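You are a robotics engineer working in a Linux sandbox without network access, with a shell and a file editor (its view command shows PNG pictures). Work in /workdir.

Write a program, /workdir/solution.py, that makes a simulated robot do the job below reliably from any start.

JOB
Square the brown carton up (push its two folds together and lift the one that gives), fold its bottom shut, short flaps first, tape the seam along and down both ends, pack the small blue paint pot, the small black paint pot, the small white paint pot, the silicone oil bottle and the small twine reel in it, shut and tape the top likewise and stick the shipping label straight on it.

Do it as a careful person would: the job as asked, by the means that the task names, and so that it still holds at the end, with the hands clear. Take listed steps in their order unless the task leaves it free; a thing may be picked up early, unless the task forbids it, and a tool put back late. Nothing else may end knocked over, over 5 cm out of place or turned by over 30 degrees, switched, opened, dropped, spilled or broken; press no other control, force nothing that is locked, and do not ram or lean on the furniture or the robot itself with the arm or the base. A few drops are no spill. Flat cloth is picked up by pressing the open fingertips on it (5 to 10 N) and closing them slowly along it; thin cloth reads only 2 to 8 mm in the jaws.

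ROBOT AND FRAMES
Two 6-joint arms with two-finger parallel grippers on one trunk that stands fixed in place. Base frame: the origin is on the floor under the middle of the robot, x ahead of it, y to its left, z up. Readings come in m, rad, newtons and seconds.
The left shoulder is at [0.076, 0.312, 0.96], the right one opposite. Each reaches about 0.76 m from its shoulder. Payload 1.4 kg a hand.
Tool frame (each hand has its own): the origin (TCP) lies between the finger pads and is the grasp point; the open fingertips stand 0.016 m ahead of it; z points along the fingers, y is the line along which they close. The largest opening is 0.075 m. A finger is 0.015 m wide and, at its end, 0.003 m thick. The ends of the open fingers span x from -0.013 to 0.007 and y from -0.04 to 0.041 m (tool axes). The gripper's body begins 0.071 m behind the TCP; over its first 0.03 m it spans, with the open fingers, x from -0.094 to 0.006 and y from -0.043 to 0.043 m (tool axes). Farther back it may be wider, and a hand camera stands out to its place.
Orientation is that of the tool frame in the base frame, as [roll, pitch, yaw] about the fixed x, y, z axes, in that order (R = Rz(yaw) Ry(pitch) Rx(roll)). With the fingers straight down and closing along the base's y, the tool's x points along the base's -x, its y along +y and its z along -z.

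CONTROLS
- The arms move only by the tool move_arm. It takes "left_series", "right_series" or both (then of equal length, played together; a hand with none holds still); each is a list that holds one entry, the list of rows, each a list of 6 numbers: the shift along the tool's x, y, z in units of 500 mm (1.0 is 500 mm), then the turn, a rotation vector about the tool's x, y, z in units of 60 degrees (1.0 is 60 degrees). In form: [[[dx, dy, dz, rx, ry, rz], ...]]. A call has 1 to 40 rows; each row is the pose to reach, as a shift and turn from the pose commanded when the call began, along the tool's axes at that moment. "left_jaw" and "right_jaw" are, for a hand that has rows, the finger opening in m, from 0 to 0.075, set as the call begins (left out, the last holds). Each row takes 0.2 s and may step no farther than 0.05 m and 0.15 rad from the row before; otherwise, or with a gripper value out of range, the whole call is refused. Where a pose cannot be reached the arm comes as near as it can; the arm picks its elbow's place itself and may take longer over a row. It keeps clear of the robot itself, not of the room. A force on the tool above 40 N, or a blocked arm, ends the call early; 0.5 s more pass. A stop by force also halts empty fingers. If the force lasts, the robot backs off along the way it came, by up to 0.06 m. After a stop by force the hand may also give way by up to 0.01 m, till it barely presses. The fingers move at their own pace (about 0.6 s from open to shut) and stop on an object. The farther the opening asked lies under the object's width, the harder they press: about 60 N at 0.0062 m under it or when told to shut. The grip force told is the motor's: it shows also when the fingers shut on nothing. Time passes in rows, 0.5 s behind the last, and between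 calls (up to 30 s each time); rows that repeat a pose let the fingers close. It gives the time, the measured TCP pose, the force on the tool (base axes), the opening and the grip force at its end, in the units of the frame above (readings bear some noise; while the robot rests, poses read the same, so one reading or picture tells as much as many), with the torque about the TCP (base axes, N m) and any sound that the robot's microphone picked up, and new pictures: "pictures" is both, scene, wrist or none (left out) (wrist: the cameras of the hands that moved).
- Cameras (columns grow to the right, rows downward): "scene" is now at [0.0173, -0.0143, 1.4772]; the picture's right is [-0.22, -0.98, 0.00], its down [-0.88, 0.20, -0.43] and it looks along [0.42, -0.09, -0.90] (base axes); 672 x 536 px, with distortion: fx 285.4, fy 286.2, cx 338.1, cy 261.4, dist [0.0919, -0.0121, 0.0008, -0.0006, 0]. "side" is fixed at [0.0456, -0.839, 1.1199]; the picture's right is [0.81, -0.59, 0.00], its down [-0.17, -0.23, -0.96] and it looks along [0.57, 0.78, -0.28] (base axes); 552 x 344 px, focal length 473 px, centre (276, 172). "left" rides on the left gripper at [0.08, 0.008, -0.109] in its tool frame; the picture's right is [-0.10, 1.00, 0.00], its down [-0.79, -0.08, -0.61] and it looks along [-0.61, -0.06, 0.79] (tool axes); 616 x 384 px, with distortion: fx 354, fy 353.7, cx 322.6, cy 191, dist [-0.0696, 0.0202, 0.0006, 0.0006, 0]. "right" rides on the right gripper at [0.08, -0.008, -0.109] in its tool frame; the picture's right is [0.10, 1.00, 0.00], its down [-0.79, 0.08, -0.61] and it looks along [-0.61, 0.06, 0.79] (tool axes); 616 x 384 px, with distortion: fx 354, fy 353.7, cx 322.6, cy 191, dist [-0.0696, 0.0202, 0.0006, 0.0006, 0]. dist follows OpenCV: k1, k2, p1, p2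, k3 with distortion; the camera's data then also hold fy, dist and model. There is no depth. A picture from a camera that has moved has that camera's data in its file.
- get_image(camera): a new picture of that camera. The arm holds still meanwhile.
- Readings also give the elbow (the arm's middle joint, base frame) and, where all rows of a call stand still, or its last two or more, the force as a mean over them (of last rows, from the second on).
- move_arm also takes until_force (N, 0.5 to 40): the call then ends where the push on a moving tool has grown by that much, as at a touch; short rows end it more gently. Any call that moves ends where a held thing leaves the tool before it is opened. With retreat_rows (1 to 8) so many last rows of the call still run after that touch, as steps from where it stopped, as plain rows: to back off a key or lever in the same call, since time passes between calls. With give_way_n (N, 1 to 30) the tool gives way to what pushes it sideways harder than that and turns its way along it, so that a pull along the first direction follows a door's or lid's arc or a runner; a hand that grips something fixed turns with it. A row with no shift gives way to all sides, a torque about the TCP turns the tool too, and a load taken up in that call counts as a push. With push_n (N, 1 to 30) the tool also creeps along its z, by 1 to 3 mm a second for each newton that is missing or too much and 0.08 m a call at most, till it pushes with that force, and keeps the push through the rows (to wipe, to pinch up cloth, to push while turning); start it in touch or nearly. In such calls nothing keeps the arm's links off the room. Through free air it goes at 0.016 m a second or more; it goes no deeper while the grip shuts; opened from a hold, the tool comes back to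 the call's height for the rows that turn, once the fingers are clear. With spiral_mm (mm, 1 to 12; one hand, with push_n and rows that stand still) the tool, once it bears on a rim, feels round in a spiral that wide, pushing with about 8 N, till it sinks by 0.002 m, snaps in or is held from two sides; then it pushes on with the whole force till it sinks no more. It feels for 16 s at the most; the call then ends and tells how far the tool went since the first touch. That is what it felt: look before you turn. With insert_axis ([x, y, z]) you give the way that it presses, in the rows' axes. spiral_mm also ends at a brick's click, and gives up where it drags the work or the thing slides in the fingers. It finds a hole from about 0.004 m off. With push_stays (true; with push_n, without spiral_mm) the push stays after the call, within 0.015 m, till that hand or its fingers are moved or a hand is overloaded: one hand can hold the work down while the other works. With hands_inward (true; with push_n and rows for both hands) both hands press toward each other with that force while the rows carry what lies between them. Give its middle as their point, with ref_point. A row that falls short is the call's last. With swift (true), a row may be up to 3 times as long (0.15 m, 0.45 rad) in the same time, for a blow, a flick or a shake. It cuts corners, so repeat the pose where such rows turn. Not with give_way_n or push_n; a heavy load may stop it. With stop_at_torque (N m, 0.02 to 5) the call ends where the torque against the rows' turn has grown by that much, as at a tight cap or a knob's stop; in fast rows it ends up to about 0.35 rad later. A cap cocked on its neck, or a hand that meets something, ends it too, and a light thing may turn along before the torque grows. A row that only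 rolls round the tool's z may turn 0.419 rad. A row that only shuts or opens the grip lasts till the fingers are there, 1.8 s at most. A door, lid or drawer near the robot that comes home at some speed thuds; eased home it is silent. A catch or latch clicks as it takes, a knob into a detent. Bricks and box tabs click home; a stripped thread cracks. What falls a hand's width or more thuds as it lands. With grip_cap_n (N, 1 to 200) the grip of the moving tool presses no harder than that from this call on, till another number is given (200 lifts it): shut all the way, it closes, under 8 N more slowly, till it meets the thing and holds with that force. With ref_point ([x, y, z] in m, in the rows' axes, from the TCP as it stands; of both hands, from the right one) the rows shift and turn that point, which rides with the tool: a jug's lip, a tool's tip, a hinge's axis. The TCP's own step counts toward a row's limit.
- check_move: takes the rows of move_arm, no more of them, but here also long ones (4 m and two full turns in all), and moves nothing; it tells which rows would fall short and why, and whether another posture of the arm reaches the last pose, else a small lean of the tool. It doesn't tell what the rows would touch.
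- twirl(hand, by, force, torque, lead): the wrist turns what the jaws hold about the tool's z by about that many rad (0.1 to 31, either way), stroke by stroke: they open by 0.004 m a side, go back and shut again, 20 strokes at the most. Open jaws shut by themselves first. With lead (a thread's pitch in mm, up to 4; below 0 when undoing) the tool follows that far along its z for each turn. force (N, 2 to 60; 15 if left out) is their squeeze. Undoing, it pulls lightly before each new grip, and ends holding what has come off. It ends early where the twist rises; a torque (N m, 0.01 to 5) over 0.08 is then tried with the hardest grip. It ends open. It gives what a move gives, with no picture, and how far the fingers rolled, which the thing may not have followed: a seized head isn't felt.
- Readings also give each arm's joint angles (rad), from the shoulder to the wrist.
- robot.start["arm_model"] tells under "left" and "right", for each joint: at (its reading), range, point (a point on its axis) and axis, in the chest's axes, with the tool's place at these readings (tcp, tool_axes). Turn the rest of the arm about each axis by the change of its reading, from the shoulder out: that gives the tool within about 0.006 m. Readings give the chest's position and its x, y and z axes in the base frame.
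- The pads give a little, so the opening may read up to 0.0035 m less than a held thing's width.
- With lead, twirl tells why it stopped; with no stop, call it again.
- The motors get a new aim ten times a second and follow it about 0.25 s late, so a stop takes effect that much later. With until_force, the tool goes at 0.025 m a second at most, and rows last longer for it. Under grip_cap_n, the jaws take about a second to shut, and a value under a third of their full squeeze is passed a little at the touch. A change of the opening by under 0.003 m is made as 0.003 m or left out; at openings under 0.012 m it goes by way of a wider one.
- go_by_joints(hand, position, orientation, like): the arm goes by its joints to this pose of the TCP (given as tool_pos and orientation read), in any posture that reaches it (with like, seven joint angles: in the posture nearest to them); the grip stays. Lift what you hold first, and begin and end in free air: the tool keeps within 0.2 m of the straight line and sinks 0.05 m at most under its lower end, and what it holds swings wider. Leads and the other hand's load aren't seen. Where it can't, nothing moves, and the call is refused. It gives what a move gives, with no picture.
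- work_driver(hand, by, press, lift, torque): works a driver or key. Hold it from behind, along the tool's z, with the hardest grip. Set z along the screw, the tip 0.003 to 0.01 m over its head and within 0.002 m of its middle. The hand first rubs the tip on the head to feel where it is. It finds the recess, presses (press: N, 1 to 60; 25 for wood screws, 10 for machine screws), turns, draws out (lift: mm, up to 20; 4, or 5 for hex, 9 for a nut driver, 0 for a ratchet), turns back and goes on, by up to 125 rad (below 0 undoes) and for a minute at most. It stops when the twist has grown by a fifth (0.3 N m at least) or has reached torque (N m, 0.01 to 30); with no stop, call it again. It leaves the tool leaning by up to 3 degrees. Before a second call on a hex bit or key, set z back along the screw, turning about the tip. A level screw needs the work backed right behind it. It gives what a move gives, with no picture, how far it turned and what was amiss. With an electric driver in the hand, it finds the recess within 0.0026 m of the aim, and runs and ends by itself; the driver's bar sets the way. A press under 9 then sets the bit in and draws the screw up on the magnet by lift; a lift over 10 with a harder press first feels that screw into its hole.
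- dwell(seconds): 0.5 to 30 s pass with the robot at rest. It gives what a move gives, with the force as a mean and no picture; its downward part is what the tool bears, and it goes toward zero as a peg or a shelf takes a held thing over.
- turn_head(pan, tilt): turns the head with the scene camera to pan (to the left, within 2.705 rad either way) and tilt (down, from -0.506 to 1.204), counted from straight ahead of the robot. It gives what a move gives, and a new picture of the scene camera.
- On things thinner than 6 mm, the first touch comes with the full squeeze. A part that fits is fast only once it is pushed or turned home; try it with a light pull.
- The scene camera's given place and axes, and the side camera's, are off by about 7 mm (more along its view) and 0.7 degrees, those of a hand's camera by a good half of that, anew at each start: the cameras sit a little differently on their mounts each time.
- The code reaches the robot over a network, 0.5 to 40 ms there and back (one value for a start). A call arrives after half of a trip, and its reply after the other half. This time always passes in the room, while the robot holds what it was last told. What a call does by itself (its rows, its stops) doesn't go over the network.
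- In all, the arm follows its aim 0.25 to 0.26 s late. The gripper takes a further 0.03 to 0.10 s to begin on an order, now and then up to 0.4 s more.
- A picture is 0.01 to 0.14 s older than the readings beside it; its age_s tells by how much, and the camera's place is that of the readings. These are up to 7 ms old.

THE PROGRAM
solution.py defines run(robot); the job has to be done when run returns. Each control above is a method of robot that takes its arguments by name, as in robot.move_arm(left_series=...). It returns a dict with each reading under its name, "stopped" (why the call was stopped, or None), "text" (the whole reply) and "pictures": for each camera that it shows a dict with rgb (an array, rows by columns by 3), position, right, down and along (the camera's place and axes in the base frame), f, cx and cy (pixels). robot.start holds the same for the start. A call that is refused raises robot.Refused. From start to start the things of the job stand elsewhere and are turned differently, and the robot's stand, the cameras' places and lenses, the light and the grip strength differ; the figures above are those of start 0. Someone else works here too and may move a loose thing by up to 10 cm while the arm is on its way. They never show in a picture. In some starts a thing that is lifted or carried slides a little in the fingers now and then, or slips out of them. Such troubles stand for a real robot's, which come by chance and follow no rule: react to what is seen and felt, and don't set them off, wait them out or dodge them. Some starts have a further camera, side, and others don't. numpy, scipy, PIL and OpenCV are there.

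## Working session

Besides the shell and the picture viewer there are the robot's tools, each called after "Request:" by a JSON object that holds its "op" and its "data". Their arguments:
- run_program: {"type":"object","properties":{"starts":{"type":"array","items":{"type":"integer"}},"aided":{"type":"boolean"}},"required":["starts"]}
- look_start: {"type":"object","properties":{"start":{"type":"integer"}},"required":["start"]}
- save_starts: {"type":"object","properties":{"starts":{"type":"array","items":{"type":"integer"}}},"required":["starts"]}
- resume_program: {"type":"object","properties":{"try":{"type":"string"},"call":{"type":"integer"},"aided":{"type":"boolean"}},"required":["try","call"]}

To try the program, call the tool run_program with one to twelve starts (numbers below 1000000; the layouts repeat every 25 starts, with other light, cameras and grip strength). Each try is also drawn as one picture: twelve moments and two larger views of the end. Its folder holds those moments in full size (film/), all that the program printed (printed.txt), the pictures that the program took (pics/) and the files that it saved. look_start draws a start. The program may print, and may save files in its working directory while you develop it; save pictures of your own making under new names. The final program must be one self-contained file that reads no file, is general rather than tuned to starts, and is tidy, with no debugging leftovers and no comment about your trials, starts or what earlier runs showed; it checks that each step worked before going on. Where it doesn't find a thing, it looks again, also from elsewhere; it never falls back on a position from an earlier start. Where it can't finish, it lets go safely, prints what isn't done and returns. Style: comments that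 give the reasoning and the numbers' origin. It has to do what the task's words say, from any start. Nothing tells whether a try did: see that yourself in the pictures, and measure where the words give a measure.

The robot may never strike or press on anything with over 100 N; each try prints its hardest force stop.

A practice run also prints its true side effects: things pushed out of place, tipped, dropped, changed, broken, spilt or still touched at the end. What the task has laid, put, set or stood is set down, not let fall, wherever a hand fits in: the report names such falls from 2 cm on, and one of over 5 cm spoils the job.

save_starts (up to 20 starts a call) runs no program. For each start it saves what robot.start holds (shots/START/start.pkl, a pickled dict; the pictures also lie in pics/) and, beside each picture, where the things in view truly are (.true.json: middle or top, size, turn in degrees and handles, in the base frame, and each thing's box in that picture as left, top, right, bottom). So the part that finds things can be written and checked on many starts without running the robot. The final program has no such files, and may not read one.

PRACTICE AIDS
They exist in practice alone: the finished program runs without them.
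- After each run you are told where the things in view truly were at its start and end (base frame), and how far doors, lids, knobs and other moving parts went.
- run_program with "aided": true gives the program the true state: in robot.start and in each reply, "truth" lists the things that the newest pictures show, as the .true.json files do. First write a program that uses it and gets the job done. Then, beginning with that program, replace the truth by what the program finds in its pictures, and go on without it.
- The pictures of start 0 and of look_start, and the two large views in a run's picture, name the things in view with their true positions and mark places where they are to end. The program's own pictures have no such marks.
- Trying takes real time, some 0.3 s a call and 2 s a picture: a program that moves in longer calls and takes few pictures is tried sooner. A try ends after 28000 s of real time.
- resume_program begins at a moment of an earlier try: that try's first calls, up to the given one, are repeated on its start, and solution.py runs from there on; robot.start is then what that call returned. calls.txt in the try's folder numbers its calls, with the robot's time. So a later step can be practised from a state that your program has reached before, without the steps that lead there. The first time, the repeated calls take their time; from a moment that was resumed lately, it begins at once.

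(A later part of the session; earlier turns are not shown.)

```bash
cd /workdir; cat src/p1_arm.py
```

```text
"""Square up a flat carton, shut and tape its bottom, pack it, shut and tape its top and label it.

The file has four parts: geometry, the arms, the cameras, and the job.
Lengths are in m and forces in N; joint angles are in rad, all other angles in degrees.
"""
import itertools
import re

import cv2
import numpy as np
from scipy.ndimage import map_coordinates
from scipy.optimize import least_squares
from scipy.sparse.csgraph import dijkstra
from scipy.spatial.distance import cdist
from scipy.spatial.transform import Rotation


class Trouble(Exception):
    """A step did not come off."""


# ---------------------------------------------------------------------------------------------
# Geometry
# ---------------------------------------------------------------------------------------------

ZERO = np.zeros(3)
UP = np.array([0.0, 0.0, 1.0])
CORNERS = np.array(list(itertools.product((-1.0, 1.0), repeat=3)))
TABLE = 0.74  # height of the bench


def unit(v):
    return np.asarray(v, float) / np.linalg.norm(v)


def turn(axis, degrees):
    c, s = np.cos(np.radians(degrees)), np.sin(np.radians(degrees))
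    i, j = (axis + 1) % 3, (axis + 2) % 3
    R = np.eye(3)
    R[i, i], R[i, j], R[j, i], R[j, j] = c, -s, s, c
    return R


def Rx(degrees):
    return turn(0, degrees)


def Ry(degrees):
    return turn(1, degrees)


def Rz(degrees):
    return turn(2, degrees)


def axes(z, x):
    """The rotation with this z axis whose x axis comes nearest to x."""
    z = unit(z)
    y = unit(np.cross(z, x))
    return np.c_[np.cross(y, z), y, z]


def frame(origin=ZERO, R=None):
    M = np.eye(4)
    M[:3, 3] = origin
    if R is not None:
        M[:3, :3] = R
    return M


def on_table(x, y, yaw=0.0):
    return frame([x, y, TABLE], Rz(yaw))


def inv(M):
    return frame(-M[:3, :3].T @ M[:3, 3], M[:3, :3].T)


def app(M, points):
    """Points given in the frame M, in the frame that M is given in."""
    return np.asarray(points, float) @ M[:3, :3].T + M[:3, 3]


def moved(M, shift):
    return frame(M[:3, 3] + shift, M[:3, :3])


def twist(x):
    """The frame of a shift and a rotation vector."""
    return frame(x[:3], Rotation.from_rotvec(x[3:]).as_matrix())


def turn_between(A, B):
    return Rotation.from_matrix(A[:3, :3].T @ B[:3, :3]).as_rotvec()


def apart(A, B):
    return np.linalg.norm(A[:3, 3] - B[:3, 3])


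def blend(A, B, u):
    R = A[:3, :3] @ Rotation.from_rotvec(turn_between(A, B) * u).as_matrix()
    return frame(A[:3, 3] * (1 - u) + B[:3, 3] * u, R)


def yaw_of(M):
    return np.degrees(np.arctan2(M[1, 0], M[0, 0]))


def wrapped(degrees, period=360):
    return (degrees + period / 2) % period - period / 2


class Box:
    """A cuboid round the origin of a frame."""

    def __init__(self, M, size):
        self.frame, self.half = M, np.asarray(size, float) / 2

    def corners(self):
        return app(self.frame, CORNERS * self.half)

    def distance(self, points):
        beyond = np.abs(app(inv(self.frame), points)) - self.half
        return np.linalg.norm(beyond.clip(0), axis=-1) + beyond.max(-1).clip(None, 0)


def block(foot, x, y, height):
    """A box that stands on the origin of a frame."""
    return Box(foot @ frame(UP * height / 2), [x, y, height])


def distance(points, boxes):
    return np.min([np.ones(points.shape[:-1])] + [box.distance(points) for box in boxes], axis=0)


# ---------------------------------------------------------------------------------------------
# The arms
# ---------------------------------------------------------------------------------------------

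# Links and ranges as robot.start["arm_model"] gives them, without the joint that stays locked.
SHOULDER = np.array([0.06, 0.3, 0.96])
SHOULDER_OUT, UPPER_ARM, FOREARM, FOREARM_BEND, WRIST = 0.02, 0.264, 0.25224, 0.2402, 0.074
TOOL = np.array([0.044, 0.0, 0.166])
# The elbow's range begins 0.2 rad past the stretched arm, where the arm would lose its reach.
LOW = np.array([-2.583, -1.536, FOREARM_BEND + 0.2, -1.536, 0.035, -2.059])
HIGH = np.array([3.019, 2.059, 3.054, 1.536, 3.107, 2.059])

# Each joint is a servo spring (N m/rad) with dry friction (N m). Its gear bends too (rad/N m),
# which the motor's reading does not show.
SERVO = np.array([80.0, 80.0, 80.0, 10.0, 10.0, 10.0])
FRICTION = np.array([0.27, 0.9, 0.65, 0.07, 0.055, 0.065])
GEAR = np.array([0.001, 0.001, 0.001, 0.015, 0.015, 0.015])
GIVE = 1 / SERVO + GEAR
HAND_WEIGHT, HAND_MIDDLE = 10.0, np.array([-0.038, 0.0, -0.115])

# Places on the hand, in tool axes: the middle of the fingertips, and their camera-side corner.
TIP = np.array([-0.003, 0.0, 0.016])
HEEL = np.array([0.006, 0.0, 0.016])
# A finger is a wedge: z along it, how far its back reaches along -x, and its thickness.
FINGER = np.array([(0.016, -0.012, 0.003), (0.008, -0.017, 0.005), (0.0, -0.022, 0.007),
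                   (-0.01, -0.03, 0.01), (-0.02, -0.038, 0.012), (-0.03, -0.048, 0.015),
                   (-0.04, -0.058, 0.018), (-0.05, -0.075, 0.023), (-0.058, -0.097, 0.028),
                   (-0.071, -0.097, 0.028)])
HAND_BODY = np.array(
    [(x, y, z) for x in (-0.088, -0.057, -0.025, 0.006) for y in (-0.043, 0, 0.043)
     for z in (-0.073, -0.087)]
    + [(-0.044 + 0.03 * np.cos(a), 0.03 * np.sin(a), z) for a in np.arange(8) * np.pi / 4
       for z in (-0.105, -0.125, -0.145)]
    + [(-0.095, y, -0.108) for y in (-0.015, 0.015)])
HAND_CAMERA = np.array(
    [(x, 0, -0.112) for x in (0.01, 0.035, 0.06)]
    + [(0.086 + x, y, -0.117 + z) for x, z in ((0.017, 0), (-0.017, 0), (0, 0.017), (0, -0.017))
       for y in (-0.02, 0.02)])
# Balls (x, y, z, radius) that hold the hand, and the radii of those along the links.
HAND_BALLS = np.array([(-0.005, 0, -0.01, 0.03), (-0.04, 0, -0.07, 0.06), (-0.044, 0, -0.12, 0.045),
                       (0.03, 0, -0.112, 0.025), (0.086, 0, -0.117, 0.03)])
LINK_RADII = np.array([0.036, 0.036, 0.045, 0.035, 0.05, 0.05, 0.05, 0.05, 0.055, 0.055])
TRUNK = [Box(frame([0, 0, 0.5]), [0.316, 0.75, 0.73]), Box(frame([0, 0, 0.945]), [0.18, 0.82, 0.15]),
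         Box(frame([0, 0, 1.25]), [0.14, 0.16, 0.6])]
BENCH = Box(frame([0.72, 0, TABLE - 0.1]), [1.0, 2.0, 0.2])
# About how far the hand moves for one rad of each joint.
LEVERS = np.array([0.45, 0.4, 0.35, 0.25, 0.2, 0.12])


def aim(heading, tilt, roll=0.0):
    """Fingers that lean by tilt from straight down toward a heading; roll 0: camera underneath."""
    return Rz(heading) @ Ry(-tilt) @ np.diag([-1.0, 1.0, -1.0]) @ Rz(roll)


def touching(point, R, part=TIP):
    """The tool pose that puts this part of the hand on the point."""
    return frame(point - R @ part, R)


def finger_points(opening, side):
    return np.array([(x, side * (opening / 2 + y), z) for z, back, thick in FINGER
                     for x in np.linspace(back, HEEL[0], 2 + int(-back / 0.025))
                     for y in (0, thick)])


def hand_points(opening):
    return np.r_[finger_points(opening, 1), finger_points(opening, -1), HAND_BODY, HAND_CAMERA]


class Load:
    """What a hand carries: balls that hold it, its weight and its middle, in tool axes."""

    def __init__(self, balls=(), weight=0.0, middle=ZERO):
        self.balls, self.weight, self.middle = np.reshape(balls, (-1, 4)), weight, middle


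class Posture:
    """An arm's links for rows of joint angles; side is 1 for the right arm and -1 for the left."""

    def __init__(self, side, angles):
        q = np.atleast_2d(angles)
        out = np.c_[np.cos(q[:, 0]), side * np.sin(q[:, 0]), np.zeros(len(q))]
        across = np.c_[-out[:, 1], out[:, 0], out[:, 2]]

        def link(drop):
            return np.sin(drop)[:, None] * out + np.cos(drop)[:, None] * UP

        base = np.tile(SHOULDER * [1, -side, 1], (len(q), 1))
        shoulder = base + SHOULDER_OUT * out
        elbow = shoulder + UPPER_ARM * link(q[:, 1])
        wrist = elbow + FOREARM * link(q[:, 1] + q[:, 2] - FOREARM_BEND)
        drop = q[:, 1:4].sum(1)
        ahead, under = link(drop), link(drop + np.pi / 2)
        palm = wrist + WRIST * ahead
        hand = Rotation.from_euler('XZ', side * np.c_[q[:, 4] - np.pi / 2, q[:, 5]]).as_matrix()
        self.tools = np.tile(np.eye(4), (len(q), 1, 1))
        self.tools[:, :3, :3] = R = np.stack([under, across, ahead], 2) @ hand
        self.tools[:, :3, 3] = palm + R @ TOOL
        self.pivots = np.stack([base, shoulder, elbow, wrist, palm, palm], 1)
        self.axes = np.stack([side * UP + 0 * out, across, across, across, side * under,
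                              side * R[:, :, 2]], 1)
        self.links = np.stack(
            [palm, palm - 0.05 * under, wrist, wrist - 0.04 * under + 0.03 * ahead]
            + [elbow + (wrist - elbow) * u for u in (0, 0.25, 0.5, 0.75)]
            + [shoulder + (elbow - shoulder) * u for u in (0.33, 0.66)], 1)

    def carry(self, points):
        """Points in tool axes, in the base frame."""
        return np.atleast_2d(points) @ self.tools[:, :3, :3].transpose(0, 2, 1) + self.tools[:, None, :3, 3]

    def levers(self, part):
        """How that part of the hand moves with each joint; times a force: the joints' torques."""
        return np.cross(self.axes, self.carry(part) - self.pivots)

    def sag(self):
        return GEAR * -HAND_WEIGHT * self.levers(HAND_MIDDLE)[..., 2]


def angles_for(side, tools):
    """Joint angles for tool poses; the elbow comes out stretched where they lie too far."""
    tools = np.reshape(tools, (-1, 4, 4))
    R = tools[:, :3, :3]
    palm = tools[:, :3, 3] - R @ TOOL - SHOULDER * [1, -side, 1]
    swing = np.arctan2(palm[:, 1], palm[:, 0])
    out = np.c_[np.cos(swing), np.sin(swing), 0 * swing]
    across = np.cross(UP, out)
    drop = np.arctan2((R[:, :, 2] * out).sum(1), R[:, 2, 2]) % (2 * np.pi)
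    ahead = np.sin(drop)[:, None] * out + np.cos(drop)[:, None] * UP
    wrist = palm - SHOULDER_OUT * out - WRIST * ahead
    bend = ((wrist ** 2).sum(1) - UPPER_ARM ** 2 - FOREARM ** 2) / (2 * UPPER_ARM * FOREARM)
    bend = np.arccos(bend.clip(-1, 1))
    upper = (np.arctan2((wrist * out).sum(1), wrist[:, 2])
             - np.arctan2(FOREARM * np.sin(bend), UPPER_ARM + FOREARM * np.cos(bend)))
    hand = np.stack([np.cross(across, ahead), across, ahead], 1) @ R
    return np.c_[side * swing, upper, bend + FOREARM_BEND, drop - upper - bend - FOREARM_BEND,
                 np.pi / 2 + side * np.arctan2(-hand[:, 1, 2], hand[:, 2, 2]),
                 side * np.arctan2(-hand[:, 0, 1], hand[:, 0, 0])]


def spare(angles):
    """How far the joints stay from the ends of their ranges."""
    return np.minimum(angles - LOW, HIGH - angles).min(-1)


def find_route(start, goal, room, margin):
    """Way points in joint space along which room(angles) keeps the margin, or None.

    Near an end that has less room the margin is asked to grow only slowly. Detours come from a
    random roadmap whose edges are checked when a shortest path first uses them.
    """
    ends = np.array([start, goal])
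    at_ends = np.minimum(room(ends), margin) - 0.002
    dice = np.random.default_rng(0)

    def free(Q):
        return room(Q) >= np.minimum(margin, (at_ends + 0.15 * cdist(Q * LEVERS, ends * LEVERS)).min(1))

    def open_between(a, b):
        return free(np.linspace(a, b, 2 + int(np.linalg.norm((a - b) * LEVERS) / 0.012))).all()

    if open_between(start, goal):
        return [goal]
    for spread in (0.08, 0.14, 0.2):
        Q = start + dice.uniform(-0.2, 1.2, (300, 1)).clip(0, 1) * (goal - start)
        Q += dice.normal(size=Q.shape) * dice.uniform(0.2, 1, (300, 1)) * spread / LEVERS.clip(0.3)
        Q = Q.clip(LOW + 0.08, HIGH - 0.08)
        Q = np.r_[ends, Q[free(Q)][:120]]
        lengths, checked = cdist(Q * LEVERS, Q * LEVERS) ** 1.3, set()
        for _ in range(400):
            cost, onward = dijkstra(lengths, indices=1, return_predecessors=True)
            if np.isinf(cost[0]):
                break
            way = [0]
            while way[-1] != 1:
                way.append(onward[way[-1]])
            for i, j in zip(way, way[1:]):
                if (i, j) not in checked and not open_between(Q[i], Q[j]):
                    lengths[i, j] = lengths[j, i] = 0
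                    break
                checked.add((i, j))
            else:
                return list(Q[way[1:]])
    return None


class Arm:
    """One arm. Poses given to it and read from it are true ones, angles are the motors'."""

    def __init__(self, rig, name):
        self.rig, self.name, self.side = rig, name, 1 if name == 'right' else -1
        self.zero = np.zeros(6)  # true minus read joint angles, from the calibration
        self.load = Load()
        self.read(rig.robot.start)
        self.sent = self.reading

    def read(self, reply):
        R = Rotation.from_euler('xyz', reply[self.name + '_orientation']).as_matrix()
        self.reading = frame(reply[self.name + '_tool_pos'], R)
        self.opening, self.squeeze = reply[self.name + '_opening'], reply[self.name + '_finger_force']

    @property
    def other(self):
        return self.rig.left if self.side > 0 else self.rig.right

    @property
    def ordered(self):
        return angles_for(self.side, self.sent)[0]

    @property
    def angles(self):
        """The motors' angles, less what the servos' pull bends the gears."""
        read = angles_for(self.side, self.reading)[0]
        return read - GEAR * SERVO * (self.ordered - read)

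    @property
    def pose(self):
        return self.posture(self.angles).tools[0]

    def posture(self, angles):
        return Posture(self.side, angles + self.zero + Posture(self.side, angles + self.zero).sag())

    def solve(self, poses):
        true = angles_for(self.side, poses)
        return true - self.zero - Posture(self.side, true).sag()

    def heading(self, point):
        """The direction from the shoulder to a point."""
        return np.degrees(np.arctan2(point[1] + self.side * SHOULDER[1], point[0] - SHOULDER[0]))

    def give(self, angles, push=ZERO, part=TIP):
        """How far the joints give under the load and when the part pushes with that force."""
        at = Posture(self.side, angles)
        return GIVE * (at.levers(part)[0] @ push + at.levers(self.load.middle)[0, :, 2] * self.load.weight)

    def target(self, pose, push=ZERO, part=TIP, lag=0.0):
        """The angles to order for a pose. Out of range the part keeps its place and the hand leans."""
        q = self.solve(pose)[0]
        ahead = lag + self.give(q.clip(LOW, HIGH), push, part)
        low, high = LOW + 0.03 - ahead.clip(None, 0), HIGH - 0.03 - ahead.clip(0)
        if ((q < low) | (q > high)).any():
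            def miss(angles):
                tool = self.posture(angles).tools[0]
                return np.r_[app(tool, part) - app(pose, part), 0.02 * turn_between(pose, tool)]

            best = least_squares(miss, q.clip(low + 0.01, high - 0.01), bounds=(low, high), gtol=1e-9)
            if np.linalg.norm(best.fun) > 0.015:
                raise Trouble(f'the {self.name} hand cannot reach {pose[:3, 3].round(2)}')
            q = best.x
        return q + ahead

    def lag(self, cap, push=ZERO, part=TIP):
        """How far the joints trail the order, scaled down to what a force of cap newtons would do."""
        q = self.angles
        lag = self.ordered - q - self.give(q, push, part)
        force = np.linalg.lstsq(Posture(self.side, q).levers(TIP)[0] * GIVE[:, None], lag, rcond=None)[0]
        return lag * min(1.0, cap / (np.linalg.norm(force) + 1e-6))

    def balls(self, loaded=True):
        """Balls that hold the arm as it stands, and its load."""
        at = self.posture(self.angles)
        hand = np.r_[HAND_BALLS, self.load.balls] if loaded else HAND_BALLS
        return np.c_[np.r_[at.carry(hand[:, :3])[0], at.links[0]], np.r_[hand[:, 3], LINK_RADII]]

    def room(self, angles, boxes, opening=0.0, balls=None, behind=0.02):
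        """For each row of angles the least distance from the boxes, the balls and the trunk.

        Only the parts of the fingers count whose z lies under behind.
        """
        at, hand = Posture(self.side, angles + self.zero), hand_points(opening)
        hand = np.r_[np.c_[hand, np.zeros(len(hand))][hand[:, 2] < behind], self.load.balls]
        points = np.concatenate([at.carry(hand[:, :3]), at.links], 1)
        gaps = distance(points, boxes)
        if balls is not None:
            between = cdist(points.reshape(-1, 3), balls[:, :3]) - balls[:, 3]
            gaps = np.minimum(gaps, between.min(1).reshape(gaps.shape))
        # The last five balls lie on the upper arm and the elbow, which belong next to the trunk.
        gaps[:, :-5] = np.minimum(gaps[:, :-5], distance(points[:, :-5], TRUNK))
        return (gaps - np.r_[hand[:, 3], LINK_RADII]).min(1)

    def choose(self, options, poses_of, boxes=(), opening=0.0, behind=0.02, cost=lambda option: 0.0):
        """The option whose poses the arm takes best, and its merit less the option's cost.

        The merit is 0 with 0.12 rad to spare in the joints and 15 mm of room, and falls below that.
        """
        options = list(options)
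        q = self.solve([poses_of(option) for option in options])
        joints = spare(q).reshape(len(options), -1).min(1)
        room = self.room(q.clip(LOW, HIGH), boxes, opening, behind=behind).reshape(len(options), -1).min(1)
        merits = 1.5 * (joints - 0.12).clip(None, 0) + 12 * (room - 0.015).clip(None, 0)
        merits -= [cost(option) for option in options]
        self.chosen = joints[merits.argmax()], room[merits.argmax()]  #dev
        return options[merits.argmax()], merits.max()

    def go(self, *poses, push=ZERO, part=TIP, **options):
        """Move along straight lines through the poses."""
        last, way = self.pose, []
        for pose in poses:
            pieces = 1 + int(apart(last, pose) / 0.04)
            way += [self.target(blend(last, pose, (i + 1) / pieces), push, part) for i in range(pieces)]
            last = pose
        self.rig.play({self: way}, **options)

    def lead(self, poses, cap=8.0, push=ZERO, part=TIP, jaw=None, step=0.02):
        """Bring the hand to each pose in turn, ordering it ahead by what it trails (up to cap N)."""
        for pose in poses:
            self.rig.play({self: [self.target(pose, push, part, self.lag(cap, push, part))]}, step, jaw)

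    def travel(self, pose, boxes, jaw=None, margin=0.02):
        """Move to a pose through free air, round the boxes and the other arm."""
        if not self.load.weight and self.squeeze > 5 and self.opening > 0.001:
            self.grip(0.06)  # they have caught something by mistake
        for _ in range(4):
            if self.room(self.angles[None], boxes, self.opening)[0] < 0:
                self.go(moved(self.pose, UP * 0.03))
        opening, balls = max(self.opening, jaw or 0.0), self.other.balls()
        goal = self.target(pose)
        way = find_route(self.angles.clip(LOW, HIGH), goal - self.give(goal),
                         lambda Q: self.room(Q, [BENCH, *boxes], opening, balls), margin)
        if way is None:
            raise Trouble(f'the {self.name} arm finds no way to {pose[:3, 3].round(2)}')
        self.rig.play({self: [q + self.give(q) for q in way]}, 0.045, jaw)

    def grip(self, jaw, force=None):
        """Set the fingers and wait for them; a force caps this and all later grips."""
        cap = {} if force is None else {'grip_cap_n': force}
        self.rig.play({self: [self.ordered] * 4}, jaw=jaw, **cap)
        return self.opening


class Rig:
    """The robot: its two arms, and the calls that move them."""

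    def __init__(self, robot):
        self.robot = robot
        self.left, self.right = Arm(self, 'left'), Arm(self, 'right')
        self.arms = self.left, self.right
        self.heard = ''

    def call(self, control, **arguments):
        try:
            reply = getattr(self.robot, control)(**arguments)
        except self.robot.Refused as why:
            raise Trouble(f'{control} was refused: {why}') from why
        if 'left_tool_pos' in reply:
            for arm in self.arms:
                arm.read(reply)
        self.heard += str(reply.get('heard') or '')
        return reply

    def play(self, ways, step=0.03, jaw=None, **options):
        """Move arms through equally many way points (angles), in rows of at most step metres."""
        rows = {arm: [arm.ordered] for arm in ways}
        for points in zip(*ways.values()):
            goals = {arm: q.clip(LOW + 0.005, HIGH - 0.005) for arm, q in zip(ways, points)}
            count = 1
            for arm, goal in goals.items():
                tools = Posture(arm.side, np.linspace(rows[arm][-1], goal, 11)).tools
                for A, B in zip(tools, tools[1:]):
                    # A row may turn 0.15 rad; short rows turn less in proportion.
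                    turned = np.linalg.norm(turn_between(A, B)) / min(0.135, 6 * step)
                    count = max(count, int(np.ceil(10 * max(apart(A, B) / step, turned))))
            for arm, goal in goals.items():
                rows[arm] += list(np.linspace(rows[arm][-1], goal, count + 1)[1:])
        for first in range(1, len(rows[arm]), 40):
            stopped = self.send({arm: Q[first:first + 40] for arm, Q in rows.items()}, jaw, options)
            if not stopped:
                continue
            # Fingers that only brush past a flap count as having held it and lost it.
            row = re.search(r'row (\d+).*left the tool', stopped)
            if not row or any(arm.load.weight for arm in ways):
                raise Trouble(f'a move was {stopped}')
            self.play({arm: Q[first + int(row[1]) - 1:] or Q[-1:] for arm, Q in rows.items()}, step, jaw, **options)
            return

    def send(self, rows, jaw, options):
        """One call of move_arm. Returns why it was stopped, or None."""
        arguments, tools = dict(options), {arm: Posture(arm.side, Q).tools for arm, Q in rows.items()}
        for arm in rows:
            arguments[arm.name + '_series'] = [[
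                np.r_[app(inv(arm.sent), M[:3, 3]) / 0.5, turn_between(arm.sent, M) / (np.pi / 3)].tolist()
                for M in tools[arm]]]
            if jaw is not None:
                arguments[arm.name + '_jaw'] = float(jaw)
        reply = self.call('move_arm', **arguments)
        for arm in rows:
            # After a stop or a row that fell short, the next rows count from where the hand is.
            short = reply['stopped'] or any(key.startswith(arm.name + ' hand') for key in reply)
            arm.sent = arm.reading if short else tools[arm][-1]
        if reply['stopped'] and 'left the tool' not in reply['stopped']: print('    STOP', reply['stopped'][:90])  #dev
        return reply['stopped']

    def lead(self, pairs, cap=6.0, step=0.02):
        """Arm.lead for both hands at once, through pairs of poses (left, right)."""
        for pair in pairs:
            self.play({arm: [arm.target(pose, lag=arm.lag(cap))] for arm, pose in zip(self.arms, pair)}, step)
```

```bash
cd /workdir; cat src/p4_bench.py; cat src/dev.py
```

```text
from p3_things import *  #dev

# ---------------------------------------------------------------------------------------------
# The job: what is known of the bench, and the tape gun's handling
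# ---------------------------------------------------------------------------------------------

PARKED = {'left': frame([0.2, 0.58, 1.0], aim(50, 10)), 'right': frame([0.0, -0.66, 0.98], aim(-100, 10))}
# Before anything is found: all that lies on the bench is under 0.1 m high, but for a card that
# stands at its back.
LYING_THINGS = block(on_table(0.6, 0), 0.8, 1.8, 0.09)
BACK, BACK_HEIGHT = 0.68, 0.29

# Two grips on the gun's handle, in the gun's frame. The plain one reaches it as it is found, with
# more tilt the farther off that is. The working one is turned half round, so that the wrist can hold the gun nose down at the carton;
# it needs the gun to lie turned outward.
PLAIN_GRIPS = [frame([0.025, 0, -0.002], axes(Ry(-tilt) @ -UP, [-1, 0, 0])) for tilt in (0, 12, 24, 36)]
WORKING_GRIP = frame([0.02, 0, -0.002], axes(Ry(-15) @ -UP, [1, 0, 0]))
HANDLE = 0.014, 0.028  # what the opening reads on it
FULL_GRIP = 200

STARTED, SPRUNG = 22, 50  # a flap that has been bent to 45 or 90 degrees springs back to these
BOTTOM_UP, UPRIGHT = 0.177, 0.101  # height of the upper creases, on open flaps and on the bottom
# Edges of the fingers from tip to root: the four of the shut pair, and the back of one open finger.
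SHUT_EDGES = np.array([[(tip, side * 0.003, 0.016), (root, side * 0.018, -0.04)]
                       for tip, root in ((-0.012, -0.058), (0.006, 0.006)) for side in (-1, 1)])
OPEN_EDGE = np.array([[(-0.003, -0.0405, 0.016), (-0.003, -0.0595, -0.04)]])


class Standing:
    """The standing carton: its frame on the bench, its upper creases' height, its flaps' angles."""

    def __init__(self, pose, rim, square):
        self.pose, self.rim, self.square, self.flaps = pose, rim, square, OPEN.copy()

    def plates(self, pose, square, *flaps):
        return carton_plates(pose @ frame(UP * (self.rim - WALL / 2)), square, flaps,
                             OPEN if self.rim == BOTTOM_UP else SHUT)

    def model(self, pose, *shape):
        return card(self.plates(pose, *shape))

    def box(self):
        above = FLAP * np.cos(np.radians(min(self.flaps.min(), 85)))
        skew = HALF_WIDTH * abs(np.cos(np.radians(self.square)))
        return block(self.pose, 2 * HALF_WIDTH + CARD, 2 * (HALF_LENGTH + skew) + CARD, self.rim + above)

    def raised_flaps(self, picture):
        """The flaps' angles, put right where card shows beyond the outline as a raised flap would."""
        def drawn(flaps):
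            return picture.draw([plate.corners() for plate in self.plates(self.pose, self.square, *flaps)])

        flaps = self.flaps.copy()
        beyond = (cv2.dilate(drawn(flaps), np.ones((5, 5))) == 0) & ~picture.hidden
        for side, angle in itertools.product(range(4), (SPRUNG, STARTED, 0)):
            only = beyond & (drawn(np.where(np.arange(4) == side, angle, self.flaps)) > 0)
            if angle < self.flaps[side] - 15 and only.sum() > 25 and picture.layer('card')[only].mean() > 0.75:
                flaps[side] = angle
        return flaps

    def point(self, x, y, z=0.0):
        """A point in the carton's axes, with z counted from the upper creases."""
        return app(self.pose, [x, y, self.rim + z])

    def aim(self, heading, tilt, roll=0.0):
        return self.pose[:3, :3] @ aim(heading, tilt, roll)

    def flap(self, side, angle=0.0):
        """A frame in the middle of a flap's crease: z along the flap, x out of its outer face."""
        return self.pose @ carton_wall(side, self.square) @ frame(UP * self.rim, Ry(-angle))

    def way_down(self, side, last):
        """Angles 8 degrees apart for a finger that folds a flap, from well outside of it."""
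        return range(last, int(self.flaps[side]) - 16, -8)[::-1]

    def folding(self, side, angle, R, place, reach=0.056, edges=SHUT_EDGES):
        """The tool pose in which a finger holds a flap at this angle, at a place along its crease.

        At first the finger's slanting edge bears on the flap's free edge, which presses the carton
        down and keeps it from sliding. Once the flap lies along the finger, the tip takes over.
        """
        flap, runs = self.flap(side, angle), edges[:, 1] - edges[:, 0]
        seen = runs @ R.T @ self.flap(side)[:3, :3]
        slants = np.degrees(np.arctan2(-seen[:, 0], seen[:, 2]))
        k = slants.argmax()
        if angle >= slants[k]:
            return touching(app(flap, [0, place, reach]), R, edges[k, 0])
        share = (FLAP - reach) / np.hypot(seen[k, 0], seen[k, 2])
        return touching(app(flap, [0, place + share * seen[k, 1], FLAP]), R, edges[k, 0] + share * runs[k])


class Workplace:
    """Keeps track of the things on the bench, and finds them again when they have moved."""

    def __init__(self, robot):
        self.rig = Rig(robot)
        self.left, self.right = self.rig.arms
        self.eye = Eye(self.rig)
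        self.edge = None
        self.lying, self.square, self.far_flaps = None, 2.0, OPEN  # the carton while it does not stand
        self.carton = None
        self.gun = self.gun_home = self.gun_rest = self.grip = None
        self.feeder = None
        self.items = {}

    def feeder_box(self):
        return Box(self.feeder @ frame([0.015, 0, -LABEL_HEIGHT / 2]), [0.145, 0.12, LABEL_HEIGHT])

    def clutter(self, *without):
        """Boxes round all that is on the bench, but for the things named."""
        if self.edge is None:
            return [LYING_THINGS, block(on_table(BACK + 0.2, -0.15), 0.4, 0.8, BACK_HEIGHT)]
        boxes = {'back': block(on_table(max(BACK, self.edge + 0.44) + 0.2, -0.15), 0.4, 0.8, BACK_HEIGHT),
                 'feeder': self.feeder_box()}
        if self.carton is not None:
            boxes['carton'] = self.carton.box()
        else:
            corners = np.concatenate([plate.corners() for plate in lying_plates(frame(), self.square, self.far_flaps)])
            low, high = corners.min(0), corners.max(0)
            boxes['carton'] = Box(self.lying @ frame((low + high) / 2), high - low)
        if self.grip is None:
            boxes['handle'] = Box(self.gun, [0.12, 0.022, 0.03])
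            boxes['gun'] = Box(self.gun @ frame([0.16, 0.018, 0]), [0.17, 0.125, 2 * GUN_HEIGHT])
        for item, pose in self.items.items():
            boxes[item] = block(pose, item.width, item.width, item.height)
        return [box for name, box in boxes.items() if name not in without]

    def park(self, *arms):
        """Move hands out of the head camera's view."""
        for arm in arms or self.rig.arms:
            if apart(arm.pose, PARKED[arm.name]) > 0.06:
                arm.travel(PARKED[arm.name], self.clutter())

    def find(self, what, model, middle, reach, turns=(0,), shape=(), slack=(), picture=None, free=None):
        """Search for a thing; if that fails, again with the free hands parked and the head turned."""
        def pictures():
            yield picture or self.eye.scene()
            self.park(*(self.rig.arms if free is None else free))
            for head in (HEAD, *OTHER_HEADS):
                yield self.eye.scene(head)

        sightings = []
        for each in pictures():
            seen = search(each, model, middle, reach, turns, shape, slack)
            check(what, seen, each, model)  #dev
            if seen.clear:
                return seen
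            sightings += [seen] * seen.sure
        if not sightings:
            raise Trouble(f'the {what} is not to be seen')
        return max(sightings, key=lambda seen: seen.share)

    def track(self, what, model, pose, turns=(0,), shape=(), slack=(), hand=None, picture=None, free=None):
        """Measure a thing where it was last, with a hand's camera if one is given, or else search."""
        near = self.eye.take(hand.name) if hand else picture or self.eye.scene()
        seen = measure([near], model, pose, shape, slack)
        check(what, seen, near, model)  #dev
        if seen.clear:
            return seen
        # Someone else may have moved it by 0.1 m.
        return self.find(what, model, pose, (0.14, 0.14), turns, shape, slack, None if hand else near, free)

    def approach(self, locate, hover):
        """Bring the hands near a thing, and again if it has moved meanwhile or they had to leave."""
        pose = locate(False)
        for _ in range(3):
            hover()
            hands = [arm.pose for arm in self.rig.arms]
            before, pose = pose, locate(True)
            if apart(pose, before) < 0.012 and np.linalg.norm(turn_between(pose, before)) < 0.15:
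                if any(apart(arm.pose, hand) > 0.02 for arm, hand in zip(self.rig.arms, hands)):
                    hover()
                return
        raise Trouble('it does not stay in its place')

    def locate_lying(self, near=False):
        seen = self.track('carton', lambda M, square: card(lying_plates(M, square, self.far_flaps)),
                          self.lying, range(-30, 31, 10), [self.square], [0.1 if self.square < 10 else 8])
        self.lying, self.square = seen.pose, seen.shape[0]
        return self.lying

    def locate_carton(self, near=False, free=None):
        """With a hand near it, less of the carton is seen, so its shape is then taken as known."""
        carton, picture = self.carton, self.eye.scene()
        for _ in range(2):
            seen = self.track('carton', carton.model, carton.pose, range(-75, 91, 15), [carton.square, *carton.flaps],
                              [1] * 5 if near else [5, 6, 6, 6, 6], picture=picture, free=free)
            carton.pose, carton.square, carton.flaps, picture = seen.pose, seen.shape[0], seen.shape[1:], seen.pictures[0]
            expected, carton.flaps = carton.flaps, carton.raised_flaps(picture)
            if (carton.flaps == expected).all():
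                break
            print('   OPEN', carton.flaps.round())  #dev
        return carton.pose

    def locate_item(self, item, hand=None, picture=None):
        seen = self.track(item.name, item.model, self.items[item], hand=hand, picture=picture)
        # Whether it stands on the mat or beside it makes 4 mm in its measured place.
        foot = ground(seen.pictures[0], *seen.pose[:2, 3])[0]
        if abs(foot[2, 3] - seen.pose[2, 3]) > MAT / 2:
            foot[:3, 3] = measure(seen.pictures, item.model, foot).pose[:3, 3]
        self.items[item] = foot
        return foot

    def look_at_end(self):
        """A picture of the standing carton's right end and top, from the right hand's camera."""
        arm, carton = self.right, self.carton
        poses = [touching(carton.point(0, -0.23, z), carton.aim(heading, tilt))
                 for z in (0.0, 0.03) for heading in (75, 60) for tilt in (15, 25)]
        arm.travel(arm.choose(poses, lambda pose: [pose], self.clutter())[0], self.clutter(), 0.075)
        picture = self.eye.take('right')
        self.park(arm)
        return picture

    def tape_on_end(self, picture):
        """Places (x, z from the bench) in a 4 mm grid on the right end wall that show tape."""
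        grid = cuboid(np.arange(-0.1, 0.1, 0.004), [-HALF_LENGTH - CARD / 2], np.arange(0, self.carton.rim - 0.004, 0.004))
        taped = grid[picture.at(picture.layer('tape'), picture.project(app(self.carton.pose, grid))) > 0.5]
        keep(picture, self.carton.model(self.carton.pose, 90, *self.carton.flaps), 'end'); print('   end', len(taped), *((taped.min(0), taped.max(0), np.median(taped, axis=0)) if len(taped) else ()))  #dev
        return taped[:, ::2]

    def see_which_way_up(self):
        """With its bottom taped it has one outline whichever way up it is; the tape on its end tells."""
        if self.carton is None:
            self.carton = Standing(self.lying @ frame([-FLAP / 2, 0, 0]), UPRIGHT, 90.0)
        self.carton = Standing(self.carton.pose, BOTTOM_UP, 90.0)
        self.carton.flaps = SHUT.copy()
        self.park()
        pose = self.find('carton', self.carton.model, self.carton.pose, (0.15, 0.15), range(-30, 31, 15),
                         [90, *SHUT], [3] * 5).pose
        self.carton.pose = pose
        taped = self.tape_on_end(self.look_at_end())
        if len(taped) < 30:
            raise Trouble("no tape is seen on the carton's end")
        x, z = np.median(taped, axis=0)
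        if z < 0.05:
            self.carton = Standing(pose, UPRIGHT, 90.0)
        elif z < 0.11 and x > 0:
            self.carton, self.lying, self.square = None, pose @ frame([FLAP / 2, 0, 0]), 90.0
        elif z < 0.11:
            raise Trouble('the carton lies with its opening away from the hands')

    def survey(self):
        """Calibrate on the flat carton, then find everything else."""
        self.park()
        flat = self.find('flat carton', flat_carton, on_table(0.45, -0.18), (0.2, 0.2), range(-40, 41, 10)).pose
        scenes, views = [self.eye.scene()], []
        flat = measure(scenes, flat_carton, flat).pose
        for arm in self.rig.arms:
            outline = app(flat, RING * [0.14, 0.2, 0] + [0, -HALF_WIDTH, 0])
            for angles in self.eye.viewpoints(arm, outline, self.clutter()):
                arm.travel(arm.posture(angles).tools[0], self.clutter(), jaw=0)
                picture = self.eye.take(arm.name)
                views.append((arm, arm.angles, picture))
            self.park(arm)
        scenes.append(self.eye.scene())
        again = measure(scenes[1:], flat_carton, flat)
        if not again.sure or apart(again.pose, flat) > 0.003:
            raise Trouble('the carton was moved during the calibration')
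        self.lying = self.eye.calibrate(flat, scenes, views)
        picture = self.eye.scene()
        self.gun = self.gun_home = self.find('tape gun', gun, frame([0.44, -0.56, TABLE + GUN_HEIGHT]),
                                             (0.2, 0.24), range(-40, 41, 10), picture=picture).pose
        self.feeder = self.find('label', feeder, frame([0.6, 0.1, TABLE + LABEL_HEIGHT]), (0.2, 0.3),
                                range(-30, 31, 15), picture=picture).pose
        self.items = {item: self.find(item.name, item.model, frame([0.44, 0.12, TABLE + MAT]), (0.24, 0.32),
                                      picture=picture).pose for item in ITEMS}
        self.edge = bench_edge(picture)

    def take_gun(self, grip, free=None):
        arm = self.right

        def locate(near):
            self.gun = self.track('tape gun', gun, self.gun, range(-30, 31, 10), hand=near and arm, free=free).pose
            return self.gun

        def hover():
            arm.travel(moved(self.gun @ grip, UP * 0.07), self.clutter(), jaw=0.06)

        self.approach(locate, hover)
        pose = self.gun @ grip
        arm.lead([moved(pose, UP * 0.045), moved(pose, UP * 0.02), pose, pose])
        if not HANDLE[0] < arm.grip(0, FULL_GRIP) < HANDLE[1]:
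            raise Trouble("the fingers missed the gun's handle")
        self.hold_gun(grip)
        arm.go(moved(pose, UP * 0.02), moved(pose, UP * 0.1), step=0.02)
        self.feel_gun()

    def hold_gun(self, grip):
        self.grip = grip
        self.right.load = Load(np.c_[app(inv(grip), GUN_BALLS[:, :3]), GUN_BALLS[:, 3]], GUN_WEIGHT,
                               app(inv(grip), GUN_MIDDLE))

    def feel_gun(self):
        if self.right.opening < HANDLE[0]:
            raise Trouble('the gun has slipped out of the fingers')

    def see_gun_in_hand(self):
        """Correct the grip by how the held gun is seen; it can slide and turn between the pads."""
        pictures = [self.eye.scene(), self.eye.take('right')]
        tool = self.right.pose
        # The pads' normal is the tool's y; the other spreads are for the arm's own errors.
        x, _, share = fit(pictures, lambda x: gun(tool @ twist(x) @ inv(self.grip)),
                          [0.008, 0.002, 0.004, 0.015, 0.12, 0.015], (0.025, 0.016, 0.01, 0.006, 0.004))
        check_held(x, share, pictures, tool @ twist(x) @ inv(self.grip), tool @ inv(self.grip))  #dev
        if share < 0.4:
            raise Trouble('the gun is not as expected in the hand')
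        self.hold_gun(self.grip @ inv(twist(x)))

    def put_gun(self, place):
        arm, pose = self.right, place @ self.grip
        arm.travel(moved(pose, UP * 0.09), self.clutter())
        self.feel_gun()
        arm.lead([moved(pose, UP * 0.04), moved(pose, UP * 0.012)])
        # With the weight no longer allowed for, the soft arm lets the gun down on the bench.
        arm.load, self.grip, self.gun = Load(), None, place
        arm.go(pose, step=0.01)
        arm.grip(0.06)
        arm.go(moved(pose, UP * 0.09))

    def plain_grip(self, *places):
        return self.right.choose(PLAIN_GRIPS, lambda grip: [moved(place @ grip, UP * z) for place in places
                                                            for z in (0, 0.07)])[0]

    def rest_for_gun(self):
        """A bare place, as far to the right as can be, at which both grips reach the gun."""
        picture, grips = self.eye.scene(), (self.plain_grip(self.gun), WORKING_GRIP)
        bare = np.maximum(picture.layer('bench'), picture.draw([points for points, _ in gun(self.gun)]) > 0)
        head = np.r_[RING * 0.06 + ROLL, RING[::2] * 0.03 + ROLLER, RING[::2] * 0.03 + [0.19, -0.01, 0]]
        places = [frame([x, y, TABLE + GUN_HEIGHT], Rz(yaw)) for x, y, yaw
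                  in itertools.product(np.arange(0.22, 0.43, 0.02), np.arange(-0.77, -0.52, 0.02), range(0, 46, 5))]

        def cost(place):
            taken = 1 - picture.at(bare, picture.project(app(place, head - UP * GUN_HEIGHT))).mean()
            return 2 * taken + 0.7 * app(place, ROLL)[1]

        # The gun rests on its roll, which has to be well on the bench.
        return self.right.choose([place for place in places if app(place, ROLL)[0] > self.edge + 0.065],
                                 lambda place: [moved(place @ grip, UP * z) for grip in grips for z in (0, 0.07)],
                                 cost=cost)[0]
import sys,os,glob,pickle,traceback,time as _time
np.set_printoptions(precision=3,suppress=True,linewidth=220)
class D: n=0; truth={}; new={}; job=None; t=0; k=0; reply={}; pic=0
_call=Rig.call
def call(self,control,**a):
    D.n+=1; r=_call(self,control,**a); D.t=r.get('time',D.t); D.reply=r
    if control in('get_image','turn_head'): D.new={t['name']:t for t in r.get('truth') or []}; D.truth.update(D.new)
    for k in r:
        if k.startswith(('left hand','right hand')): print('    SHORT',D.n,k,str(r[k])[:200])
    if r.get('heard') and not set(str(r['heard']).replace(',',' ').split())<= {'rip'} and VERBOSE: print('    heard',D.n,r['heard'])
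    return r
Rig.call=call
def overlay(p,parts,out=200,zoom=1.5):
    uv=p.project(np.concatenate([a for a,_ in parts])).clip(-200,900); u,v=(uv.min(0)+uv.max(0))/2; k=out/max(np.ptp(uv,axis=0).max()*zoom,50)
    A=np.array([[k,0,out/2-k*u],[0,k,out/2-k*v]]); rgb=p.rgb[:,:,::-1].copy(); rgb[p.hidden]=rgb[p.hidden]//2+np.uint8([60,0,0]); im=cv2.warpAffine(rgb,A,(out,out),flags=cv2.INTER_CUBIC)
    for P,c in parts: cv2.polylines(im,[cv2.convexHull(((p.project(P)*k+A[:,2]).clip(-4000,4000)*16).astype(np.int32))],1,(0,255,0) if c else (255,0,255),1,16,4)
    return im
def keep(p,parts,tag):
    D.k+=1; im=overlay(p,parts,260); cv2.putText(im,f'{D.n} {tag}',(2,12),0,0.4,(0,255,255)); cv2.imwrite(f'o{D.n:04d}_{D.k:03d}.jpg',im)
def flaps():
    return ' '.join(f"{n.split()[2][0]}{n.split()[3][0]}={v['now']:.0f}" for n,v in sorted(D.new.items(),key=lambda x:x[0].split()[::-1]) if 'now' in v and abs(v['now'])>1 and n.split()[2:]not in(['back','wall'],['right','wall']))
def check(what,seen,p,model):
    M=seen.pose; e=''; t=D.new
    try:
        if 'carton' in what:
            c=D.job.carton
            if c is None: v=t['brown carton']; e=((M[:2,3]-v['centre'][:2])*1000).round(),round(wrapped(yaw_of(M)-v['yaw']-90,180))
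            else:
                P={n.split()[2]:np.array(v['pivot']) for n,v in t.items() if n.endswith('flap')}; a,b=('left','right') if 'left' in P and 'right' in P else ('front','back'); e=((M[:3,3]-(P[a]+P[b])/2)[:2]*1000).round()
        elif 'gun' in what: v=t['red tape gun']; e=((M[:3,3]-v['handles'][0])*1000).round(),round(wrapped(yaw_of(M)-v['yaw'],180))
        elif 'label' in what: v=t['shipping label']; e=((M[:3,3]-v['centre'])*1000).round(),round(wrapped(yaw_of(M)-v['yaw']-90,180))
        else: v=[x for n,x in t.items() if what in n][0]; e=((M[:2,3]-v['centre'][:2])*1000).round(),v['tilt']
    except (KeyError,IndexError): pass
    print(f'   {D.n} {"see" if seen.clear else "SURE" if seen.sure else "UNSURE"} {what}',M[:2,3],round(yaw_of(M)),*([seen.shape.round()] if len(seen.shape) else []),f'{seen.share:.2f} {seen.score:.2f} {seen.doubt[:2].max()*1000:.1f}','e',*(e if isinstance(e,tuple) else [e]),flaps() if 'carton' in what else '')
    keep(p,model(M,*seen.shape),what)
    if not seen.clear or KEEP: p.layers={}; pickle.dump((p.__dict__,what,M,seen.shape,t),open(f'see{D.n:04d}_{D.k:03d}.pkl','wb'))
def check_held(x,share,pics,G,G0):
    v=D.truth.get('red tape gun'); print(f'   {D.n} held',(x[:3]*1000).round(),np.degrees(x[3:]).round(1),round(share,2),'roller moved',((app(G,ROLLER)-app(G0,ROLLER))*1000).round(),v and ('e',((G[:3,3]-v['handles'][0])*1000).round(),((app(G,[0.093,0.019,0])-v['centre'])*1000).round()))
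    for p in pics: keep(p,gun(G),'held')
def trace(tag,C,look=True):
    if not VERBOSE: return
    j=D.job; s=''
    for a in j.rig.arms:
        if apart(a.pose,PARKED[a.name])>0.1: s+=f' {a.name[0]} {(app(inv(C)@a.pose,TIP)*1000).round()} o{a.opening*1000:.0f} F{np.round(D.reply.get(a.name+"_ft_force",ZERO))}'
    if look and VERBOSE>1:
        try: j.rig.call('get_image',camera='side')
        except Trouble: j.rig.call('get_image',camera='scene')
        s+=' '+flaps(); v=D.new.get('brown carton')
        if v and not('pack' in D.name or 'label' in D.name): s+=f" c{np.round(v['centre'],3)} t{v.get('tilt')}" 
    for n,v in D.new.items():
        if VERBOSE>1 and look and ('label' in n and 'label' in D.name or D.name[9:] in n and 'pack' in D.name): s+=f" {n[-3:]} {(app(inv(C),v['centre'])*1000).round()} t{v.get('tilt')} y{round(wrapped(v.get('yaw',0)-yaw_of(C),180))}"
    print(f'    {D.n} {tag}{s}')
def pack_(o):
    if isinstance(o,Item): return ('Item',ITEMS.index(o))
    if isinstance(o,(Rig,Eye,Arm)): return ('skip',)
    if isinstance(o,dict): return ('dict',[(pack_(k),pack_(v)) for k,v in o.items()])
    if isinstance(o,list): return ('list',[pack_(v) for v in o])
    if type(o).__name__ in('Standing','Load'): return ('obj',type(o).__name__,pack_(o.__dict__))
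    return ('v',o)
def unpack_(o):
    if o[0]=='Item': return ITEMS[o[1]]
    if o[0]=='dict': return {unpack_(k):unpack_(v) for k,v in o[1] if v[0]!='skip'}
    if o[0]=='list': return [unpack_(v) for v in o[1]]
    if o[0]=='obj': x=object.__new__(globals()[o[1]]); x.__dict__.update(unpack_(o[2])); return x
    return o[1]
def parts_(j): return [j,j.left,j.right,j.eye]
def save_ck(j):
    pickle.dump(dict(t=D.t,n=D.n,i=D.i,name=D.name,tool=list(j.right.reading[:3,3])+list(j.left.reading[:3,3]),state=[pack_(o.__dict__) for o in parts_(j)]),open(f'ck{D.n:04d}.pkl','wb'))
_place=Job.place_carton
def place_carton(self,*a):
    if getattr(D,'name',0): save_ck(self); print('   ck',D.n)
    return _place(self,*a)
Job.place_carton=place_carton
def run(robot):
    sys.stdout=open('out.txt','w',buffering=1); t=robot.start['time']; first=0; t0=_time.time()
    if t>0:
        for f in sorted(glob.glob('/workdir/runs/*/ck*.pkl'))[::-1]:
            c=pickle.load(open(f,'rb'))
            if abs(c['t']-t)<0.3 and np.allclose(c['tool'],robot.start['right_tool_pos']+robot.start['left_tool_pos'],atol=0.0005): break
        else: print('NO CHECKPOINT'); return
        robot.start=dict(robot.start,pictures=pickle.load(open('/workdir/shots/0/start.pkl','rb'))['pictures'])
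    j=D.job=Job(robot)
    if t>0:
        for o,s in zip(parts_(j),c['state']): o.__dict__.update(unpack_(s))
        names=[n for n,_ in j.steps()]; first=names.index(c['name']) if c['name'] in names else c['i']; D.n=c['n']; D.t=t; print('resumed',f)
    for i,(name,step) in enumerate(j.steps()):
        if i<first: continue
        print(f'== {D.n} t{D.t:.0f} ({_time.time()-t0:.0f}s) {name}')
        D.i,D.name=i,name
        if i: save_ck(j)
        if name==STOP: break
        try:
            if not j.attempt(name,step): print('GAVE UP'); break
        except Exception: print(traceback.format_exc()); break
    else: print(f'== {D.n} t{D.t:.0f} ({_time.time()-t0:.0f}s) DONE')
_send=Rig.send
def send(self,rows,jaw,options):
    r=_send(self,rows,jaw,options)
    for a,Q in rows.items():
        T=Posture(a.side,Q[-1]).tools[0]; d=apart(T,a.reading); e=Q[-1]-angles_for(a.side,a.reading)[0]
        if d>0.1 or r and 'blocked' in r: print(f'    DEV {D.n} {a.name} {d*1000:.0f}mm {np.degrees(np.linalg.norm(turn_between(T,a.reading))):.0f}deg',e.round(2),len(Q),'STOP' if r else '')
    return r
Rig.send=send
```

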